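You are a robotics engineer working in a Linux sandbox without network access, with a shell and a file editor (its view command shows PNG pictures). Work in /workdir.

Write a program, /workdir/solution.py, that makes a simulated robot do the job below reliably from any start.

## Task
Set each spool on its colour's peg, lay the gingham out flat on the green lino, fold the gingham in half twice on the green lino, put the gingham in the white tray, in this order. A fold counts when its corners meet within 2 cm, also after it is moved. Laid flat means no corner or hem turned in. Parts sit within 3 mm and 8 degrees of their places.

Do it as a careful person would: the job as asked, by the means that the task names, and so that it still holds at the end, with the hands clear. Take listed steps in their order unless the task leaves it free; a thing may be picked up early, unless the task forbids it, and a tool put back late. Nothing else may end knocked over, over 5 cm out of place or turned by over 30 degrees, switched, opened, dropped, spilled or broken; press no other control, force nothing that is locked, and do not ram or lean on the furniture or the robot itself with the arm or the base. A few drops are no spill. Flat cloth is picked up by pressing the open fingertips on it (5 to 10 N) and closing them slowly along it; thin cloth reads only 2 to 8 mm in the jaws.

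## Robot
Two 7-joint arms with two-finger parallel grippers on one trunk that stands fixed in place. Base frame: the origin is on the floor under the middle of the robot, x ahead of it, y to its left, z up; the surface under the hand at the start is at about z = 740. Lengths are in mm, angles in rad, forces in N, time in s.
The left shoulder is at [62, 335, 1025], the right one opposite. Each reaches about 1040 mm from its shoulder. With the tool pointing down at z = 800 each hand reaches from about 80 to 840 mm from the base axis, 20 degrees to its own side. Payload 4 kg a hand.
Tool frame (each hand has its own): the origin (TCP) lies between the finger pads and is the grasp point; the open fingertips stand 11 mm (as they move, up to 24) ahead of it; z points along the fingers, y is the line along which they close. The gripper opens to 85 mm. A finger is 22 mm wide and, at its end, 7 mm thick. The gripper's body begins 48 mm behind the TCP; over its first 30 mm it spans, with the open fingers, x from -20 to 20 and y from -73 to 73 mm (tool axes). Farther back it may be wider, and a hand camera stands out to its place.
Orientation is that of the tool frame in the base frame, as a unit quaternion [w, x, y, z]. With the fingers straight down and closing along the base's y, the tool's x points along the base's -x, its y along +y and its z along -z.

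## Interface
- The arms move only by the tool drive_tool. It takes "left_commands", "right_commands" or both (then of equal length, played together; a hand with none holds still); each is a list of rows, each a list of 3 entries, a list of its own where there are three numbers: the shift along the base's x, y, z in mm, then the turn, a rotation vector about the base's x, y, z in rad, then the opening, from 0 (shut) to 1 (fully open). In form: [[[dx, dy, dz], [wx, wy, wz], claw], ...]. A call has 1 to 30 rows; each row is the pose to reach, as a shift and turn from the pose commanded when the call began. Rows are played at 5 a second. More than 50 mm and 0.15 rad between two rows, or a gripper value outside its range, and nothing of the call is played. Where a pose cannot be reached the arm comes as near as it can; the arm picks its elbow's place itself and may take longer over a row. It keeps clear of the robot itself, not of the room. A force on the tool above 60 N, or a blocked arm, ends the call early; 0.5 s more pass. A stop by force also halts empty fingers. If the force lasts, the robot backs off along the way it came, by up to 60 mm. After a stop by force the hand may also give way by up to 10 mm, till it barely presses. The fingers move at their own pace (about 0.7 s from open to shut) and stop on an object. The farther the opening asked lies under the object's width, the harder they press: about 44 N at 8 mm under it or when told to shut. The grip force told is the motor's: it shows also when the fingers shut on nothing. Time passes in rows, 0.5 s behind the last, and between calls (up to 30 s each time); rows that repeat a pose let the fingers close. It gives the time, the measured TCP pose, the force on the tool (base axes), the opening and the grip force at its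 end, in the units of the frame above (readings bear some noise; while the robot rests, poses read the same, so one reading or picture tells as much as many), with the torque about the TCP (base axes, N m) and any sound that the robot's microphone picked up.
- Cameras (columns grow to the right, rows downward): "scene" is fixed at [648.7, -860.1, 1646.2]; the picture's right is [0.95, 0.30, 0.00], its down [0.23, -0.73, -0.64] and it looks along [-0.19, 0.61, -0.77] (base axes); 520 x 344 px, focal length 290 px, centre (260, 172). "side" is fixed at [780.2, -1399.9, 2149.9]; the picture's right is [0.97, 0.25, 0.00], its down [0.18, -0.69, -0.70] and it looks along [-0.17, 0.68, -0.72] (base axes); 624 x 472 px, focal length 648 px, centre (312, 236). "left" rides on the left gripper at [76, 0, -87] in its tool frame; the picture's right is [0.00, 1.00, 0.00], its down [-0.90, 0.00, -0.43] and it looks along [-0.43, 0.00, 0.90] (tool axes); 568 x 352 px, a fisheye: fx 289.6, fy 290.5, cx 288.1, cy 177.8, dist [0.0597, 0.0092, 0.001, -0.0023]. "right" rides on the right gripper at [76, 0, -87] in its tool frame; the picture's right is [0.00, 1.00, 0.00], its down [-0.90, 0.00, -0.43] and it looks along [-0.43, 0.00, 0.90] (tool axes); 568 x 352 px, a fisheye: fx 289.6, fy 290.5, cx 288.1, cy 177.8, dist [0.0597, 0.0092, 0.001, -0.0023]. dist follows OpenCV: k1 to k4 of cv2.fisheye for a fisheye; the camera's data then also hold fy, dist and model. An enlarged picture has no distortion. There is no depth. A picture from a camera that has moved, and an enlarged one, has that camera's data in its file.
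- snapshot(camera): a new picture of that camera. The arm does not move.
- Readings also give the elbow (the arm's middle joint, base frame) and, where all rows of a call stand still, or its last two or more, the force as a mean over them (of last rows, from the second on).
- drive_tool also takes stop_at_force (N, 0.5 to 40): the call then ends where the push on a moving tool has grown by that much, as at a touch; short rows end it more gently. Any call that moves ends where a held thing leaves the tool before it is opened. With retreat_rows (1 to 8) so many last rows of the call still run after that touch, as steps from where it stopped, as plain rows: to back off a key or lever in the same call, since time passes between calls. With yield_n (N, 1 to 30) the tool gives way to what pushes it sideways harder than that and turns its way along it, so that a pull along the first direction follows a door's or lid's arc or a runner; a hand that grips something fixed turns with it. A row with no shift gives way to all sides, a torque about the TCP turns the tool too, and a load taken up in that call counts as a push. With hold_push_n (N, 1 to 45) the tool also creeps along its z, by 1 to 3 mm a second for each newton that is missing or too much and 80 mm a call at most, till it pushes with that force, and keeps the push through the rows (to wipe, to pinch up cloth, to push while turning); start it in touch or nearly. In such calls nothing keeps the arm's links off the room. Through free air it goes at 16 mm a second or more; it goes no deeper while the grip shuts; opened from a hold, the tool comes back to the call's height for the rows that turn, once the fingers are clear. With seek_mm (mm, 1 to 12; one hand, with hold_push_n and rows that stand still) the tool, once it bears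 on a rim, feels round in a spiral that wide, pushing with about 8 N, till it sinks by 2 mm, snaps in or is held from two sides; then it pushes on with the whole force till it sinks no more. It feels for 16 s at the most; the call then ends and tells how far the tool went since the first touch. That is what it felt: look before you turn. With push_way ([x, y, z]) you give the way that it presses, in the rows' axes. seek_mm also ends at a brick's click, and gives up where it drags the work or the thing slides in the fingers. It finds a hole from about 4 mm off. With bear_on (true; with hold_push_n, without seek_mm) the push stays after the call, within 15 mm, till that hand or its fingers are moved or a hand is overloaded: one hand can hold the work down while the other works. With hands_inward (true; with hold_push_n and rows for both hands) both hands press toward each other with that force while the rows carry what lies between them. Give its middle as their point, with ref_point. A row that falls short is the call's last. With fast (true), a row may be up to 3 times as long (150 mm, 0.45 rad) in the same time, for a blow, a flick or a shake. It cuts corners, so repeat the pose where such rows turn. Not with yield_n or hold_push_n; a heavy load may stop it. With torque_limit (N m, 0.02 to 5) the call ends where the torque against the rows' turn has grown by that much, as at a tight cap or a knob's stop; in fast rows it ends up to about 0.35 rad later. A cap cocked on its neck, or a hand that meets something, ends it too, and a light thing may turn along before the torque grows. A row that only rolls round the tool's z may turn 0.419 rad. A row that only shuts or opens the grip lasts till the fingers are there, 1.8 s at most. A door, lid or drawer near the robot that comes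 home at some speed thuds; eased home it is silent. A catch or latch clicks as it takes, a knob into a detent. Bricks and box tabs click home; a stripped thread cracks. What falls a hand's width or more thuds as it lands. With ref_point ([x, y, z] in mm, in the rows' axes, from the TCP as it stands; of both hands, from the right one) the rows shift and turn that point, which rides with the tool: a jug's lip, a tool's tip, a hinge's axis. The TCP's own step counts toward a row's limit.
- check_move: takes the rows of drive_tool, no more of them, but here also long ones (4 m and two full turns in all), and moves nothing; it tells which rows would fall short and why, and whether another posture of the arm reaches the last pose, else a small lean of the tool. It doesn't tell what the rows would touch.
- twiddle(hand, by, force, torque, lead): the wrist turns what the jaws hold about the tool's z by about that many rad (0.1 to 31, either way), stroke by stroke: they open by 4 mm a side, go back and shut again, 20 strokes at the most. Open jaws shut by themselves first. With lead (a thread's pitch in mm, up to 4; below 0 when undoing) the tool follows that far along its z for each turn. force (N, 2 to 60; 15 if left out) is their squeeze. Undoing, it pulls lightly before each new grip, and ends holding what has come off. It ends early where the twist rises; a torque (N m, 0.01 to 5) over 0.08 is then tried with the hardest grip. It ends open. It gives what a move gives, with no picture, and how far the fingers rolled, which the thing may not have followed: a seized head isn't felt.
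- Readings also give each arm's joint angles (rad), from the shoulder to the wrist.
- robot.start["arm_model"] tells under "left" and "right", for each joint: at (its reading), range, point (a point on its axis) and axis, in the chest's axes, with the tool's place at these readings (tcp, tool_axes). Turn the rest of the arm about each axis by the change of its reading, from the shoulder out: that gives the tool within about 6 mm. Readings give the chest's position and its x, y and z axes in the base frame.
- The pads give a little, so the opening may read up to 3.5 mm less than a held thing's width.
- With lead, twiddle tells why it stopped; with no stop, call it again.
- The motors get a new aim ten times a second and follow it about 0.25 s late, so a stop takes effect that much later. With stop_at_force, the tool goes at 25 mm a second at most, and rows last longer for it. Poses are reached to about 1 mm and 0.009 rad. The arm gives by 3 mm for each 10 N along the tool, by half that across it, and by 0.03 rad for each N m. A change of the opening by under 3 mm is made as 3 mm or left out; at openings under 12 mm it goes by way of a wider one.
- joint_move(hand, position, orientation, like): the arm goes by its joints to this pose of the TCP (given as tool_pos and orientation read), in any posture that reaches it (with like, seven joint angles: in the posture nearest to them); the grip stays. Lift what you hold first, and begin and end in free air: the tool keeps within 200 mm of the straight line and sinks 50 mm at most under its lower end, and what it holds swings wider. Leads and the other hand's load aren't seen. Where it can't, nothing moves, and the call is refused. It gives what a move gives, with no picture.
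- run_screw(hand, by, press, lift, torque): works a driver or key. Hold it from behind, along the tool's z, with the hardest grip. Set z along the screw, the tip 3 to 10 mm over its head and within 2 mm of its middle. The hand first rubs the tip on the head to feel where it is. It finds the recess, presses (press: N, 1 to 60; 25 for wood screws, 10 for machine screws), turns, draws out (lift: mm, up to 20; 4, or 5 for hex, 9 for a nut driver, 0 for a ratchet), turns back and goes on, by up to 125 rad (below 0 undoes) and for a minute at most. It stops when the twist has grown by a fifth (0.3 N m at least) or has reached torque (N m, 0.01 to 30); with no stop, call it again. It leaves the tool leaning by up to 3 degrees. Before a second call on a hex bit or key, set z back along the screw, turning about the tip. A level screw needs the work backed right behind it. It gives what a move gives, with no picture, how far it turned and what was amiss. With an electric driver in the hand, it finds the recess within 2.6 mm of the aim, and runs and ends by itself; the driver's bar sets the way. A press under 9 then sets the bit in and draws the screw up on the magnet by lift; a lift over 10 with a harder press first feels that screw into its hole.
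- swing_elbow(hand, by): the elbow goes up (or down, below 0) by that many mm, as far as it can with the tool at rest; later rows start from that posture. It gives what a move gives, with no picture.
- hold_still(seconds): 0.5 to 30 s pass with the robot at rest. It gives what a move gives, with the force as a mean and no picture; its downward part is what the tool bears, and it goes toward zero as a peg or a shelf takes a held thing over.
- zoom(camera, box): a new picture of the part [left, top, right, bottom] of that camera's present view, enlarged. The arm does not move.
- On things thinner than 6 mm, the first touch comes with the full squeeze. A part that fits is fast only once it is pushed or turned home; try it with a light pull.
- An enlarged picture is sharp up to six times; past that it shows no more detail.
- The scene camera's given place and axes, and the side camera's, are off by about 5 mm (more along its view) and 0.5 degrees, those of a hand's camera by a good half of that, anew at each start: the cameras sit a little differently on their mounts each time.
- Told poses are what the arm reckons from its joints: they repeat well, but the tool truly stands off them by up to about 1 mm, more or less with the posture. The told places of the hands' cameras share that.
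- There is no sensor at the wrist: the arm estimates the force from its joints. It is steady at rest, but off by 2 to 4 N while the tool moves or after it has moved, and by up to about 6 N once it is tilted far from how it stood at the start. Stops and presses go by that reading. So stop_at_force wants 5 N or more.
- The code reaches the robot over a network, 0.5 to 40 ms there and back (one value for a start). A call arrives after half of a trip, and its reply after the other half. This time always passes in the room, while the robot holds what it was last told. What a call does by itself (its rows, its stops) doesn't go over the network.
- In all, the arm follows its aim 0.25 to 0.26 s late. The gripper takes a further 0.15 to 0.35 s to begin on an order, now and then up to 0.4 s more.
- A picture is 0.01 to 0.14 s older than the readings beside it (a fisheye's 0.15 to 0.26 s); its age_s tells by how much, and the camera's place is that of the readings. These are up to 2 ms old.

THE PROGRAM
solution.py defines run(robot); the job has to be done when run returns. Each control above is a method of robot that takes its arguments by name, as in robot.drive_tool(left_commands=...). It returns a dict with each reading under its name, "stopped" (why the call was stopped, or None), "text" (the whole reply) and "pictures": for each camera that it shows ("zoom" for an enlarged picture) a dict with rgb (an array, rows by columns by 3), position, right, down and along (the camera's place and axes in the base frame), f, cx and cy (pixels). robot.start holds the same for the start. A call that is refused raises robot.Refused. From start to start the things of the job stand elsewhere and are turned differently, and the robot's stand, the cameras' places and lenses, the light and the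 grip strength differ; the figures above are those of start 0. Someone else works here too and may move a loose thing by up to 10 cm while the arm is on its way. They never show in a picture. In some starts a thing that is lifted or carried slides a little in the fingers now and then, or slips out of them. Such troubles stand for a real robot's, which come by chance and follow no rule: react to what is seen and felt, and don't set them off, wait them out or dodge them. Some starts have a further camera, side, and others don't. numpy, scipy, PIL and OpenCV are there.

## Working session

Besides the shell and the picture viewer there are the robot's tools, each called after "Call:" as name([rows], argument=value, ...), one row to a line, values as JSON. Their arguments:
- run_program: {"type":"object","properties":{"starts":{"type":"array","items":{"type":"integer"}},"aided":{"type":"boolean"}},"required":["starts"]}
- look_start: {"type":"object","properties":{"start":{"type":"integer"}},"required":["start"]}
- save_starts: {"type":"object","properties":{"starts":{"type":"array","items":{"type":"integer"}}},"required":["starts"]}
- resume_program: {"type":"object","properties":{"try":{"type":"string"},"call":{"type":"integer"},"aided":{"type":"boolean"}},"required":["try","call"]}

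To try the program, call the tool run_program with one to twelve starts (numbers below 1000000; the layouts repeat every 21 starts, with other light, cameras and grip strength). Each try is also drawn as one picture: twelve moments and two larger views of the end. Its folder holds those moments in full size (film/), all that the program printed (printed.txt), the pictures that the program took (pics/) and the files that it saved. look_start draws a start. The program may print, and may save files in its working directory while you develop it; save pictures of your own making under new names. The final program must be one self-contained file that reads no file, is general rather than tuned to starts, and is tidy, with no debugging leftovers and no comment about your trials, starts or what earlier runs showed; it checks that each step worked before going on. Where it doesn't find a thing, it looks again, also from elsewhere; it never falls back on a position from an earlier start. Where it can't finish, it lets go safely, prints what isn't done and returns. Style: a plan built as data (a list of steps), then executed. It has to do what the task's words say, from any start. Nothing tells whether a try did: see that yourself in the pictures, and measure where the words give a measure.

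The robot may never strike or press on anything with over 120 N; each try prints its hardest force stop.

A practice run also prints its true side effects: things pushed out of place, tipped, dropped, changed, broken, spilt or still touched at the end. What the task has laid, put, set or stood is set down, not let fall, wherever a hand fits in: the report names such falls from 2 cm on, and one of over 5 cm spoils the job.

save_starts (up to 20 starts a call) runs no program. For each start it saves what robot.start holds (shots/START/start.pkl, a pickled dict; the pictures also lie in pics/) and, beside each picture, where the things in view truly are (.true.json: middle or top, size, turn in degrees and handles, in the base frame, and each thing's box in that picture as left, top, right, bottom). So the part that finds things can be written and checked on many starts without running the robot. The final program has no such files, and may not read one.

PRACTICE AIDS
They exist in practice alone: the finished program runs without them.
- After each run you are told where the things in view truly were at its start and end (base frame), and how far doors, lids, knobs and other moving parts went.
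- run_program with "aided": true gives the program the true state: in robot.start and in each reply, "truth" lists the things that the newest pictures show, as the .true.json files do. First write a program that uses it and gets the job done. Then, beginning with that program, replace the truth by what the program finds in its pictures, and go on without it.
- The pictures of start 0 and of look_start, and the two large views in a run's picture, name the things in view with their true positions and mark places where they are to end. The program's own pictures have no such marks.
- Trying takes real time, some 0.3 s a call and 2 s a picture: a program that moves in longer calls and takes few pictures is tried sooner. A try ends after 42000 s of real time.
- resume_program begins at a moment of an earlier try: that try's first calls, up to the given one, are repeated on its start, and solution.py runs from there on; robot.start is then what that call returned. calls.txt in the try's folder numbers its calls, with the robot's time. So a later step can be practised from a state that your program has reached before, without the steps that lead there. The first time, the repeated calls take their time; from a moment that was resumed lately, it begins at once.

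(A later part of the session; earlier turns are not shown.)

```bash
cd /workdir && cat dev/motion.py dev/bench.py
```

```text
import collections
import contextlib
import itertools

import cv2
import numpy as np
from scipy.spatial.transform import Rotation

HANDS = ("left", "right")
SHOULDER = {"left": np.array([62.0, 335.0, 1025.0]), "right": np.array([62.0, -335.0, 1025.0])}
UPPER_ARM, FOREARM, HAND_LENGTH = 421.0, 314.0, 310.0
FULL_OPENING = 85.0
DOWN = np.diag([-1.0, 1.0, -1.0])
CAMERA_AT = np.array([76.0, 0.0, -87.0])
UP = np.array([0.0, 0.0, 1.0])


def norm(v):
    return float(np.linalg.norm(v))


def unit(v):
    v = np.asarray(v, float)
    return v / max(norm(v), 1e-9)


def at(xy, z):
    return np.array([xy[0], xy[1], z], float)


def heading(v):
    return float(np.arctan2(v[1], v[0]))


def toward(angle):
    return np.array([np.cos(angle), np.sin(angle)])


def across(v):
    return np.array([-v[1], v[0]], float)


def wrap(angle, period=2 * np.pi):
    return (angle + period / 2) % period - period / 2


def rotation(vector):
    return Rotation.from_rotvec(vector).as_matrix()


def other(hand):
    return HANDS[hand == "left"]


def side_of(hand):
    return np.sign(SHOULDER[hand][1])


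def tip_ahead(width):
    """How far the fingertips stand ahead of the TCP at this opening."""
    return float(np.sqrt(57.15 ** 2 - (width / 2 - 4.9) ** 2) - 32.8)


class Pose:
    """A hand's place, its yaw (not wrapped), the way and angle its tips lean, and its opening."""

    def __init__(self, p, yaw, lean=(0.0, 0.0), width=FULL_OPENING):
        self.p, self.yaw = np.array(p, float), float(yaw)
        self.lean, self.width = np.array(lean, float), float(width)

    @property
    def axes(self):
        return rotation([self.lean[1], -self.lean[0], 0]) @ rotation([0, 0, self.yaw]) @ DOWN

    def but(self, **changes):
        return Pose(**{**vars(self), **changes})

    def shifted(self, shift):
        return self.but(p=self.p + shift)

    def blend(self, goal, t):
        return Pose(**{k: v + t * (vars(goal)[k] - v) for k, v in vars(self).items()})


def split_axes(axes):
    """The yaw and lean of a tool frame."""
    z = axes[:, 2]
    lean = unit(z[:2]) * np.arccos(np.clip(-z[2], -1, 1))
    upright = rotation([lean[1], -lean[0], 0]).T @ axes
    return heading(-upright[:, 0]), lean


def mid_yaw(hand, p):
    """The yaw at which the wrist's last joint stands in the middle of its range."""
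    return heading(np.asarray(p)[:2] - SHOULDER[hand][:2]) + np.pi


def easy_yaw(hand, p, yaw, period=np.pi):
    """Of the yaws that are alike, the one that leaves the wrist most room."""
    middle = mid_yaw(hand, p)
    return middle + wrap(yaw - middle, period)


def in_reach(hand, pose, margin=30.0):
    z = pose.axes[:, 2]
    arm = pose.p - HAND_LENGTH * z - SHOULDER[hand]
    d = norm(arm)
    if not 265 < d < UPPER_ARM + FOREARM - margin:
        return False
    along = (d * d + UPPER_ARM ** 2 - FOREARM ** 2) / (2 * d)
    elbow = along * arm / d + np.sqrt(UPPER_ARM ** 2 - along ** 2) * unit(UP - arm * arm[2] / d ** 2)
    return unit(arm - elbow) @ z > np.cos(1.9)


def reachable(hand, pose):
    """The pose, with the tips leaning away from the shoulder as far as the arm needs."""
    outward = unit(pose.p[:2] - SHOULDER[hand][:2])
    for angle in np.arange(0, 1.3, 0.03):
        trial = pose.but(lean=pose.lean + angle * outward)
        if in_reach(hand, trial):
            return trial
    return pose


class Arms:
    """Moves the hands through absolute poses."""

    def __init__(self, robot):
        self.robot, self.last = robot, robot.start
        self.asked = {h: 0.0 if self.last[h + "_finger_force"] > 5 else self.opening(h) for h in HANDS}

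    def opening(self, hand):
        return min(float(self.last[hand + "_gripper_width"]), FULL_OPENING)

    def force(self, hand):
        return np.array(self.last[hand + "_force"], float)

    def pose(self, hand):
        w, x, y, z = self.last[hand + "_orientation"]
        yaw, lean = split_axes(Rotation.from_quat([x, y, z, w]).as_matrix())
        p = self.last[hand + "_tool_pos"]
        roll = self.last[hand + "_joint angles"][6] * (1 if hand == "left" else -1)
        guess = mid_yaw(hand, p) - roll
        return Pose(p, guess + wrap(yaw - guess), lean, self.asked[hand])

    def move(self, paths, step=45.0, turn=0.14, **options):
        """Takes each hand through its list of poses; the lists are equally long and played together."""
        now = {h: self.pose(h) for h in paths}
        rows = {h: [] for h in paths}
        for goals in zip(*paths.values()):
            legs = [(now[h], goal) for h, goal in zip(paths, goals)]
            count = max(self.rows_needed(a, b, step, turn) for a, b in legs)
            for h, (a, b) in zip(paths, legs):
                rows[h] += [a.blend(b, (i + 1) / count) for i in range(count)]
                now[h] = b
        for first in range(0, len(next(iter(rows.values()))), 30):
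            part = {h: rows[h][first:first + 30] for h in paths}
            self.last = self.robot.drive_tool(**{h + "_commands": self.encode(h, part[h]) for h in paths}, **options)
            self.asked.update({h: part[h][-1].width for h in paths})
            if self.last["stopped"]:
                return False
            if "hold_push_n" not in options and any(norm(self.pose(h).p - part[h][-1].p) > 8 for h in paths):
                return False
        return True

    @staticmethod
    def rows_needed(a, b, step, turn):
        tilt, roll = norm(b.lean - a.lean), abs(b.yaw - a.yaw)
        upright = max(norm(a.lean), norm(b.lean)) < 0.5
        angle = np.hypot(tilt, roll) * 1.05 if upright else tilt + roll
        return int(max(1, np.ceil(norm(b.p - a.p) / step), np.ceil(angle / turn)))

    def encode(self, hand, poses):
        base = self.pose(hand)
        return [[(q.p - base.p).tolist(), Rotation.from_matrix(q.axes @ base.axes.T).as_rotvec().tolist(),
                 float(np.clip(q.width / FULL_OPENING, 0, 1))] for q in poses]

    def go(self, hand, *poses, **options):
        return self.move({hand: poses}, **options)

    def grip(self, widths):
        self.move({h: [self.pose(h).but(width=w)] for h, w in widths.items()})

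    def rest(self, seconds=0.5):
        self.last = self.robot.hold_still(seconds=seconds)


# ---------------------------------------------------------------- the hands at the table

LOOK_LEAN = 0.245
CLEAR_Z = TABLE + 125
HOME_POSTURE = [-0.3, 0.25, -0.25, 1.55, 0.05, 1.38, 0.0]


class Trouble(Exception):
    """A move or a grip did not go as it should."""


def hand_shape(pose):
    """Balls (x, y, z, radius) that fill the hand."""
    half, tip = pose.width / 2, tip_ahead(pose.width)
    finger = [(x, half + 4.5, tip - back, 4.5) for x in (-7, 0, 7) for back in (4.5, 12)]
    finger += [(x, half + 8, tip - back, 8) for x in (-4, 4) for back in (22, 34)]
    finger += [(0, half + 16, -28, 16), (0, 25 + half / 2, -55, 22)]
    body = [(0, 0, -70, 25), (0, 0, -105, 45), (0, 0, -150, 48), (0, 0, -200, 48), (0, 0, -260, 50),
            (76, 0, -98, 28), (50, 0, -125, 28), (-45, 0, -135, 26)]
    balls = np.concatenate([finger, np.array(finger) * [1, -1, 1, 1], body])
    return np.column_stack([pose.p + balls[:, :3] @ pose.axes.T, balls[:, 3]])


def clearance(view, levels, pose):
    """The hand's least distance from the things in levels, which maps a height to the distance from those that high."""
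    balls, least = hand_shape(pose), 1e3
    for height, distance in levels.items():
        over = np.maximum(balls[:, 2] - height, 0)
        low = over < balls[:, 3]
        if low.any():
            least = min(least, (view.at(distance, balls[low, :2]) - np.sqrt(balls[low, 3] ** 2 - over[low] ** 2)).min())
    return least


def eye_pose(hand, xy, height, yaw=None, width=FULL_OPENING):
    """The pose in which the hand's camera looks down on this place from that height over the table."""
    yaw = mid_yaw(hand, xy) if yaw is None else easy_yaw(hand, xy, yaw)
    pose = Pose((0, 0, 0), yaw, -LOOK_LEAN * toward(yaw), width)
    pose = pose.but(p=at(xy, TABLE + height) - pose.axes @ CAMERA_AT)
    wrist = pose.p - HAND_LENGTH * pose.axes[:, 2] - SHOULDER[hand]
    return pose.shifted(unit(wrist) * (np.clip(norm(wrist), 285, 690) - norm(wrist)))


def parked(hand):
    place = np.array([400.0, side_of(hand) * 480, TABLE + 330])
    return Pose(place, mid_yaw(hand, place))


class Bench:
    """The robot's hands and cameras, and what they have seen of the table."""

    def __init__(self, robot):
        self.robot, self.arms = robot, Arms(robot)
        self.offsets, self.gains = {hand: np.zeros(3) for hand in HANDS}, {}
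        self.overview, self.table = [], None

    def move(self, paths, **options):
        if not self.arms.move(paths, **options):
            raise Trouble(self.arms.last["stopped"] or "a pose is out of reach")

    def go(self, hand, *poses, **options):
        self.move({hand: poses}, **options)

    def travel(self, hand, goal, height=CLEAR_Z):
        """Goes to the goal by a way that stays over what is on the table."""
        now = self.arms.pose(hand)
        rise, fall = (pose.but(p=at(pose.p, max(pose.p[2], height))) for pose in (now, goal))
        steps = [rise] if now.p[2] < height - 5 else []
        steps += [within_reach(hand, rise.blend(fall, t)) for t in (0.25, 0.5, 0.75)] + [fall]
        if goal.p[2] < height:
            steps += [fall.blend(goal, t) for t in (0.4, 0.7, 0.88, 1)]
        self.go(hand, *steps)

    def travel_both(self, goals):
        """Takes the hands to their goals together, over what is on the table."""
        paths = {}
        for hand, goal in goals.items():
            rise, fall = (pose.but(p=at(pose.p, max(pose.p[2], CLEAR_Z))) for pose in (self.arms.pose(hand), goal))
            paths[hand] = [within_reach(hand, rise.blend(fall, t)) for t in (0, 0.25, 0.5, 0.75)]
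            paths[hand] += [fall, fall.blend(goal, 0.5), fall.blend(goal, 0.85), goal]
        self.move(paths)

    def picture(self, hand, box=ABOVE_FINGERS):
        self.arms.rest()
        shot = self.robot.zoom(camera=hand, box=list(box))["pictures"]["zoom"]
        if hand not in self.gains:
            self.gains[hand] = white_balance(shot["rgb"])
        return Picture(shot, self.offsets[hand], self.gains[hand], self.arms.asked[hand] == 0)

    def look(self, hand, xy, height, yaw=None, box=ABOVE_FINGERS):
        self.travel(hand, eye_pose(hand, xy, height, yaw))
        return self.picture(hand, box)

    def park(self, hand):
        """Takes the hand out of the other one's way."""
        if norm(self.arms.pose(hand).p - parked(hand).p) > 20:
            self.travel(hand, parked(hand))

    def lift_clear(self, hand):
        """Raises the hand well over everything on the table, its fingers pointing down."""
        now = self.arms.pose(hand)
        if now.p[2] < TABLE + 240:
            first = now.but(p=now.p + 45 * UP, lean=now.lean * min(1, 0.8 / max(norm(now.lean), 0.1)))
            middle = mid_yaw(hand, now.p)
            high = Pose(at(now.p, TABLE + 260), np.clip(now.yaw, middle - 2, middle + 2), width=now.width)
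            self.arms.go(hand, first, reachable(hand, within_reach(hand, high)))

    def swing_to(self, hand, pose, posture=HOME_POSTURE):
        """Goes by the joints to this pose high over the table, in about that posture."""
        self.lift_clear(hand)
        x, y, z, w = Rotation.from_matrix(pose.axes).as_quat()
        for _ in range(2):
            with contextlib.suppress(self.robot.Refused):
                self.arms.last = self.robot.joint_move(hand=hand, position=pose.p.tolist(), orientation=[w, x, y, z], like=posture)
                return
            print(stamp(), "REFUSED", hand, pose.p)  # dev
            self.arms.go(hand, pose)

    def go_home(self):
        for hand in HANDS:
            self.lift_clear(hand)
        for hand in sorted(HANDS, key=lambda h: self.arms.pose(h).p[0]):
            self.swing_to(hand, parked(hand))

    def untwist(self):
        """Goes home if an arm has worked itself into a twisted posture."""
        for hand in HANDS:
            _, shoulder, upper_arm, _, forearm, wrist, _ = self.arms.last[hand + "_joint angles"]
            if max(abs(upper_arm), abs(forearm)) > 1.2 or wrist < 0 or shoulder < -0.45:
                print(stamp(), "untwist", hand, self.arms.last[hand + "_joint angles"])  # dev
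                return self.go_home()

    def look_with_both(self, places, height):
        """A wide picture from each hand, the cameras on the inner side."""
        self.travel_both({hand: eye_pose(hand, xy, height, np.pi / 2 + np.pi * (hand == "right"))
                          for hand, xy in zip(HANDS, places)})
        return [self.picture(hand, WIDE) for hand in HANDS]

    def survey(self):
        """Looks the whole table over and finds the lino."""
        self.map_table(self.look_with_both(((530, 330), (530, -230)), 500) +
                       self.look_with_both(((530, 50), (530, -510)), 500))

    def get_ready(self):
        self.go_home()
        self.survey()
        self.calibrate()

    def calibrate(self):
        """Measures where the hands' cameras sit, against bare lino."""
        for hand in HANDS:
            self.park(other(hand))
            reach = np.linalg.norm(self.table.xy - SHOULDER[hand][:2], axis=-1)
            aim = self.free_place(self.table, (480, 0), (reach < 570) & (self.table.xy[..., 0] > 380)) + [60, 0]
            self.travel(hand, Pose(at(aim, TABLE + 130), easy_yaw(hand, aim, np.pi, 2 * np.pi)))
            self.offsets[hand] = camera_offset(self.picture(hand, FINGERTIPS))
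        for hand, picture in zip(itertools.cycle(HANDS), self.overview):
            picture.eye = picture.eye + self.offsets[hand] @ picture.axes
        self.map_table(self.overview)
        self.park("right")

    def map_table(self, pictures):
        self.overview, self.table = pictures, Map(pictures, TABLE, (540, -85), np.array([400, 640]), 2.0)
        view = self.table
        patches = [patch for patch in view.outlines(view.grown(view.grown(view.lino, -8), 8)) if area(patch) > 60 ** 2]
        if not patches or area(patches[0]) < 300 ** 2:
            raise Trouble("the green lino is not in sight")
        self.lino = view.filled(cv2.boxPoints(cv2.minAreaRect(np.vstack(patches).astype(np.float32))))

    def on_lino(self, xy, margin=0.0):
        return self.table.at(self.table.grown(self.lino, margin), xy) > 0.5

    def free_place(self, view, near, allowed, ignored=False):
        """A place on the lino with plenty of room round it, drawn toward near."""
        bare = view.grown(view.grown(view.lino | ignored, 3), -3) & self.on_lino(view.xy)
        merit = np.minimum(view.distance(~bare), 130) - 0.15 * np.linalg.norm(view.xy - near, axis=-1)
        return view.xy[np.unravel_index(np.where(allowed, merit, -1e4).argmax(), merit.shape)]


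def within_reach(hand, pose):
    """The pose, raised if that takes the wrist far enough from the shoulder."""
    wrist = pose.p - HAND_LENGTH * pose.axes[:, 2] - SHOULDER[hand]
    return pose.shifted(UP * max(np.sqrt(max(275 ** 2 - wrist[:2] @ wrist[:2], 0)) - wrist[2], 0) * (norm(wrist) < 275))
```

```bash
cd /workdir && cat dev/seecloth.py; cat dev/log.py dev/clog.py dev/x.py dev/full.py dev/tail.py dev/e43.py dev/e87.py dev/e88.py dev/mk.sh dev/q.sh
```

```text
# ---------------------------------------------------------------- finding the cloth

SIDE, CHECK = 360.0, 21.7
FROM_SIDE, FROM_HEM = 45.0, 10.0


class Hem:
    """A place at the cloth's edge, the way the edge runs there and the way into the cloth."""

    def __init__(self, xy, along, inward):
        self.xy, self.along, self.inward = xy, along, inward


class Corner:
    """A tip of an outline, the edges a little way from it, and how much it looks like a flat true corner (0 to 1)."""

    def __init__(self, xy, hems, quality):
        self.xy, self.hems, self.quality = xy, hems, quality

    def hem_toward(self, xy):
        return max(self.hems, key=lambda hem: hem.along @ (xy - self.xy))


def evenly(outline):
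    """The outline as smooth points a millimetre apart, counterclockwise."""
    closed = np.vstack([outline, outline[:1]])
    closed[:-1] = np.mean([np.roll(outline, k, 0) for k in range(-2, 3)], 0)
    closed[-1] = closed[0]
    run = np.concatenate([[0], np.cumsum(np.linalg.norm(np.diff(closed, axis=0), axis=1))])
    points = np.column_stack([np.interp(np.arange(0, run[-1]), run, closed[:, i]) for i in (0, 1)])
    return points if cv2.contourArea(points.astype(np.float32), oriented=True) > 0 else points[::-1]


def fit_edge(points):
    """The middle of the points, the way they run and how far they stray from that line."""
    middle = points.mean(0)
    _, spread, axes = np.linalg.svd(points - middle, full_matrices=False)
    return middle, axes[0] * np.sign(axes[0] @ (points[-1] - points[0])), spread[1] / np.sqrt(len(points))


def crossing(a, e, b, f):
    """Where the line through a along e meets the line through b along f."""
    return a + e * np.linalg.lstsq(np.column_stack([e, -f]), b - a, rcond=None)[0][0]


def tint_at(view, places):
    tint = view.at(np.log(view.rgb[..., 0] / view.rgb[..., 2]), places)
    return tint - tint.mean()


def checks_along(view, xy, edges):
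    """The share of the pattern at a corner that is made up of stripes along its two edges."""
    places = lattice(*[np.arange(3, 44)] * 2)
    tint = tint_at(view, xy + places @ np.array(edges))
    powers = [max(abs(np.mean(tint * np.exp(2j * np.pi * places[:, i] / (CHECK * k)))) ** 2 for k in (0.89, 0.945, 1))
              for i in (0, 1)]
    return 4 * np.sqrt(powers[0] * powers[1]) / max(tint.var(), 1e-4)


def stripes(view, xy, way, inward, depth):
    """The stripes that run inward from this place, as a wave along that way: 1j if one begins there, -1j if one ends."""
    places = lattice(np.linspace(-CHECK, CHECK, 44, endpoint=False), np.arange(4, depth))
    return np.mean(tint_at(view, xy + places @ np.array([way, inward])) * np.exp(2j * np.pi * places[:, 0] / CHECK))


def find_corners(view, outline):
    """The outline's tips, those most like a true corner first."""
    points = evenly(outline)
    ahead, behind = (np.roll(points, k, 0) - points for k in (-22, 22))
    angle = np.arctan2(ahead[:, 0] * behind[:, 1] - ahead[:, 1] * behind[:, 0], np.sum(ahead * behind, 1)) % (2 * np.pi)
    sharpest = np.min([np.roll(angle, k) for k in range(-22, 23)], 0)
    corners = []
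    for i in np.flatnonzero((angle <= sharpest) & (angle < 2.4)):
        def edges(first, last):
            return [fit_edge(points[(i + s * np.arange(first, last)) % len(points)]) for s in (1, -1)]

        (a, e, stray_e), (b, f, stray_f) = edges(7, 44)
        meet = crossing(a, e, b, f)
        blunt = np.linalg.norm(points - meet, axis=1).min()
        xy = meet if blunt < 7 else points[i]
        shape = np.exp(-(e @ f / 0.45) ** 2 - (max(stray_e, stray_f) / 2.5) ** 2 - (max(blunt - 2.5, 0) / 5) ** 2)
        beside = lattice([-9], np.arange(-9, 30, 3))
        free = view.at(view.seen & (view.warmth < 0.11), xy + np.vstack([beside, beside[:, ::-1]]) @ np.array([e, f]))
        hems = [Hem(middle + way * (FROM_SIDE - (middle - xy) @ way), way, s * across(way))
                for s, (middle, way, _) in zip((1, -1), edges(20, 75))]
        corners.append(Corner(xy, hems, shape * free.mean() ** 2 * checks_along(view, xy, (e, f))))
    return sorted(corners, key=lambda corner: -corner.quality)


class Sheet:
    """The four-sided figure that fits an outline, and how far the outline falls short of it."""

    def __init__(self, outline):
        points = evenly(outline)
        corners = cv2.boxPoints(cv2.minAreaRect(points.astype(np.float32))).astype(float)
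        corners = np.array(sorted(corners, key=lambda corner: heading(corner - points.mean(0))))
        for band in (40, 15, 8):
            lines = []
            for a, b in zip(corners, np.roll(corners, -1, 0)):
                along, inside = (points - a) @ (b - a) / norm(b - a) ** 2, (points - a) @ across(unit(b - a))
                near = (abs(along - 0.5) < 0.42) & (abs(inside) < band)
                lines.append(fit_edge(points[near])[:2] if near.sum() > 30 else (a, unit(b - a)))
            corners = np.array([crossing(*lines[i - 1], *lines[i]) for i in range(4)])
        self.corners, self.middle, self.area = corners, corners.mean(0), area(outline)
        self.sides = np.linalg.norm(np.roll(corners, -1, 0) - corners, axis=1)
        rims = [np.linspace(corners[i - 1], corners[i], 80) for i in range(4)]
        self.flaw = -min(cv2.pointPolygonTest(points.astype(np.float32), tuple(p), True) for p in np.vstack(rims))

    def is_flat(self):
        return self.sides.min() > SIDE - 12 and self.flaw < 8 and 0.995 < self.area / SIDE ** 2 < 1.1

    def corner(self, way):
        return self.corners[np.argmax(self.corners @ way)]

    def edge_middles(self, way):
        """The middles of the four edges, counterclockwise from the one that lies that way."""
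        middles = (self.corners + np.roll(self.corners, -1, 0)) / 2
        return np.roll(middles, -np.argmax(middles @ way), 0)

    def extent(self, way):
        """The lengths of the two sides that run most nearly that way."""
        first = np.argmax((np.roll(self.corners, -1, 0) - self.corners) @ way / self.sides)
        return self.sides[[first, first - 2]]

import time, pickle
np.set_printoptions(precision=1,suppress=True,linewidth=170)
TRUTH={}; LIMIT=[1e9]
class Spy:
    def __init__(self,robot): self.r=robot; self.start=robot.start; self.Refused=robot.Refused; self.n=0; self.keep(robot.start)
    def keep(self,r):
        for t in r.get('truth') or []: TRUTH[t['name']]=t
        if 'clock' in r: TRUTH['clock']=r['clock']
        for h in HANDS:
            if h+'_elbow' in r and r[h+'_elbow'][2]<960: print(stamp(),'ELBOW',h,r[h+'_elbow'])
        return r
    def __getattr__(self,k):
        f=getattr(self.r,k)
        def g(**kw):
            if TRUTH.get('clock',0)>LIMIT[0]: raise SystemExit
            self.n+=1; TRUTH['call']=self.n; return self.keep(f(**kw))
        return g
def stamp(): return f"[{TRUTH.get('call',0)} t{TRUTH.get('clock',0):.0f}]"
def note(S,spool,grasp,room):
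    T=[(norm(np.array(t['centre'][:2])-spool.xy),n,t) for n,t in TRUTH.items() if 'spool' in n]
    tr=''
    if T: _,n,t=min(T); tr=f"{n[:5]} T{t['tilt']} z{t['centre'][2]} err{spool.xy-t['centre'][:2]}"
    print(stamp(),'spool',spool.xy,None if spool.axis is None else round(np.degrees(heading(spool.axis))),tr,grasp.use,'yaw',round(grasp.pose.yaw,2),'lean',grasp.lean,'w',grasp.width,'room',round(room,1))
_move=Arms.move
def _m(self,paths,**kw):
    ok=_move(self,paths,**kw)
    if not ok and not ('stop_at_force' in kw and self.last['stopped'] and 'as much as' in self.last['stopped']):
        print(stamp(),'  NOT OK',{h:(np.round(p[-1].p),round(p[-1].yaw,2),np.round(p[-1].lean,2),np.round(self.pose(h).p),round(self.pose(h).yaw,2),self.last[h+'_joint angles']) for h,p in paths.items()},str(self.last['stopped'])[:160],[l[:200] for l in self.last['text'].split('\n') if not l.startswith(('left_','right_','chest','clock')) and 'joints allow' not in l][:2])
    return ok
Arms.move=_m

def gtruth():
    g=TRUTH.get('gingham')
    return (np.round(g['own_corners']).astype(int).tolist(),g['lies_open']) if g else None
SHOWN=[0]; CUR={}
def show(view,outline,corners,tag=''):
    im=np.ascontiguousarray(view.rgb[:,:,::-1].clip(0,255).astype(np.uint8)); px=lambda p:tuple(np.round((np.array(p[:2])-view.origin)/view.grain).astype(int).tolist())
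    cv2.polylines(im,[np.round((outline-view.origin)/view.grain).astype(np.int32)],True,(255,0,0),1)
    g=gtruth()
    for t in g[0] if g else []: cv2.circle(im,px(t),6,(255,0,255),2)
    im=np.ascontiguousarray(im[::-1])
    for c in corners:
        if c.quality>0.04:
            x,y=px(c.xy-24*unit(c.hems[0].along+c.hems[1].along)); cv2.putText(im,'%d'%(100*c.quality),(x-12,len(im)-y+6),0,0.75,(0,255,255),2)
    SHOWN[0]+=1; big=len(im)>280
    cv2.imwrite(f"{'v' if big else 'c'}{TRUTH.get('call',0):03d}.jpg",im)
    print(stamp(),'see' if big else ' close',[(np.round(c.xy).astype(int).tolist(),round(float(c.quality),2))+((round(min(norm(c.xy-t[:2]) for t in g[0])),) if g else ()) for c in corners[:4 if big else 1] if c.quality>0.04],g[1] if g and big else '')
def state(tag):
    r=CUR['B'].arms.last; i=lambda v:np.round(v).astype(int).tolist()
    print(stamp(),tag,*[f"{h[0]}{i(r[h+'_tool_pos'])} w{r[h+'_gripper_width']}" for h in HANDS if CUR['B'].arms.asked[h]<30],*(gtruth() or ()))
FINE=[0]
def ENOUGH(): return FINE[0]>=0
def begin(robot,limit):
    LIMIT[0]=limit; B=CUR['B']=Bench(Spy(robot)); return B
import os
def TC(): return np.array(TRUTH['gingham']['own_corners'],float)
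KNOWN={'8':([-.2,1.4,-3.8],[.8,3.2,.1],[510.,-47]),'18':([1.5,-2.5,0],[-.8,1.4,1.7],[510.,-93])}
RUN=int(os.getcwd().split('/')[-1][:3])
def start(robot):
    B=begin(robot,2000); l,r,p=KNOWN[os.getcwd().split('start')[-1].split('_')[0]]; B.offsets={'left':np.array(l),'right':np.array(r)}
    C=Cloth(B); C.place=np.array(p); C.far_end=780; return B,C,B.arms
PICS=[]
def peek(B,hands=HANDS,box=(204,130,372,298)):
    for h in hands:
        PICS.append(cv2.resize(B.robot.zoom(camera=h,box=list(box))['pictures']['zoom']['rgb'][:,:,::-1],(330,330),interpolation=cv2.INTER_AREA))
def wide(B,xy,half=230,cam='side'):
    s=B.robot.start['pictures'].get(cam) or SIDECAM
    d=np.array(xy,float)-s['position']; u=np.array([d@s['right'],d@s['down']])/(d@s['along'])*s['f']+[s['cx'],s['cy']]; r=half*s['f']/(d@s['along'])
    PICS.append(cv2.resize(B.robot.zoom(camera=cam,box=[int(v) for v in (*(u-r),*(u+r))])['pictures']['zoom']['rgb'][:,:,::-1],(330,330),interpolation=cv2.INTER_AREA))
def top(view): PICS.append(cv2.resize(np.ascontiguousarray(view.rgb[::-1,:,::-1].clip(0,255).astype(np.uint8)),(330,330),interpolation=cv2.INTER_AREA))
def dump(cols=5):
    P=PICS+[np.zeros_like(PICS[0])]*(-len(PICS)%cols)
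    cv2.imwrite('peek.jpg',np.vstack([np.hstack(P[i:i+cols]) for i in range(0,len(P),cols)]))
def miss():
    T=TC(); D=np.linalg.norm(T[:,None]-T[None],axis=-1); return np.round(np.sort(D[np.triu_indices(4,1)])).astype(int).tolist()

SKIP=(); LIM=1000
def dev_plan(robot,plan):
    B=CUR['B']=plan[0].act.__self__; B.robot=B.arms.robot=Spy(robot); LIMIT[0]=LIM
    if 1 in SKIP: plan[1]=plan[1]._replace(act=plan[1].act.__self__.find_stand)
    return [s for i,s in enumerate(plan) if i==1 or i not in SKIP]
def miss():
    if 'gingham' not in TRUTH: return ''
    T=TC(); D=np.linalg.norm(T[:,None]-T[None],axis=-1); return np.round(np.sort(D[np.triu_indices(4,1)])).astype(int).tolist()
def top(view,outlines=()):
    im=np.ascontiguousarray(view.rgb[:,:,::-1].clip(0,255).astype(np.uint8))
    for o in outlines: cv2.polylines(im,[np.round((o-view.origin)/view.grain).astype(np.int32)],True,(255,0,0),1)
    cv2.imwrite(f"t{TRUTH.get('call',0):03d}.jpg",im[::-1])
def peek(B,hands=HANDS,box=(204,130,372,298)):
    cv2.imwrite(f"p{TRUTH.get('call',0):03d}.jpg",np.hstack([cv2.resize(B.robot.zoom(camera=h,box=list(box))['pictures']['zoom']['rgb'][:,:,::-1],(330,330),interpolation=cv2.INTER_AREA) for h in hands]))
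def glance(B,xy,half=170):
    if not GL: return
    for cam in GL:
        s=CAMS[cam]; d=at(xy,TABLE+30)-s['position']; u=np.array([d@s['right'],d@s['down']])/(d@s['along'])*s['f']+[s['cx'],s['cy']]; r=half*s['f']/(d@s['along'])
        cv2.imwrite(f"p{TRUTH.get('call',0):03d}.jpg",cv2.resize(B.robot.zoom(camera=cam,box=[int(v) for v in (*(u-r),*(u+r))])['pictures']['zoom']['rgb'][:,:,::-1],(330,330),interpolation=cv2.INTER_AREA))
GL=()
CAMS={'side':dict(position=np.array([780.2,-1399.9,2149.9]),right=np.array([.97,.25,0]),down=np.array([.18,-.69,-.70]),along=np.array([-.17,.68,-.72]),f=648,cx=312,cy=236)}
DY={}
def uv(way):
    if 'gingham' not in TRUTH: return ''
    T=TC()[:,:2]; T=T-T.mean(0); return 'u',np.round(T@-way).astype(int).tolist(),'v',np.round(T@across(-way)*-1).astype(int).tolist()
STOPDROP=[0]
def stop_if_dropped():
    if STOPDROP[0] and 'gingham' in TRUTH and (STOPDROP[0]>1 or np.ptp(TC()[:,2])>28): raise SystemExit
def eye(B,hand,box=WIDE):
    im=B.robot.zoom(camera=hand,box=list(box))['pictures']['zoom']['rgb'][:,:,::-1]
    cv2.imwrite(f"p{TRUTH.get('call',0):03d}.jpg",cv2.resize(im,(330,330),interpolation=cv2.INTER_AREA))
SCENES={'8':([510.,-47],(-269.,173.),308.,[478.,-430],-73.5)}
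def setup(robot):
    s=os.getcwd().split('start')[-1]; B=begin(robot,3000); l,r,p=KNOWN[s]; B.offsets={'left':np.array(l),'right':np.array(r)}
    B.arms.rest(); T=Tray(B); C=Cloth(B,None,T); F=Folder(C,T); q=SCENES[s]
    C.place,C.strip,C.near_end,C.far_end=np.array(q[0]),q[1],q[2],780.; T.middle,T.way=np.array(q[3]),toward(np.radians(q[4]))
    B.table=Map([],TABLE,(540,-85),np.array([400,640]),2.0); L=q[1][1]-258; C.wood=(B.table.xy[...,0]<q[2])|(B.table.xy[...,1]<L-470); B.lino=~C.wood
    return B,C,F,B.arms
STEPWISE=0

import builtins as _b, traceback as _tb
_log=open('log.txt','w')
def print(*a,**k):
    k.pop('flush',None); _b.print(*a,file=_log,flush=True,**k)
_run=run
def run(robot):
    try: _run(robot)
    except SystemExit: print('ABORT')
    except Exception: print(_tb.format_exc()); _b.print('EXC')
SKIP=(); LIM=1400
def run(robot):
    global STEPWISE; STEPWISE=1
    B,C,F,A=setup(robot); cf=F.check_fold
    def soft(o):
        try: cf(o)
        except Trouble: print('REJECT')
    F.check_fold=soft
    C.sheet=Sheet(C.inspect(np.array([440.,-47]))[0]); F.hem=187.
    F.fold_twice(); F.put_away()
def run(robot):
    global STEPWISE; STEPWISE=1
    B,C,F,A=setup(robot); F.fold_way,F.depth,F.breadth=toward(-np.pi/2),178.,190.
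    F.check_fold(F.find_square(np.array([450.,-30]))); F.tow(); state(f'END {miss()}')
    top(Map([B.look('right',F.tray.middle,330,box=WIDE)],TABLE+8,F.tray.middle,150,.5))
#!/bin/bash
cd /workdir; f=""; for n in "$@"; do f="$f dev/$n.py"; done
cat $f dev/tail.py > solution.py && python3 -m py_compile solution.py && date
#!/bin/bash
cd /workdir; S=${S:-330} N=${N:-6} M=${M:-24} dev/r.sh "$@" >/dev/null; date
for r in "$@"; do echo "-- $r"; grep -v '^ *[~^]*$\|^  File\|^Traceback\|^    ' runs/${r}_start*/log.txt | sed 's/ l\[40[01], 48[01], 10..\] w[0-9.]*//' | cut -c1-${W:-220}; done
```

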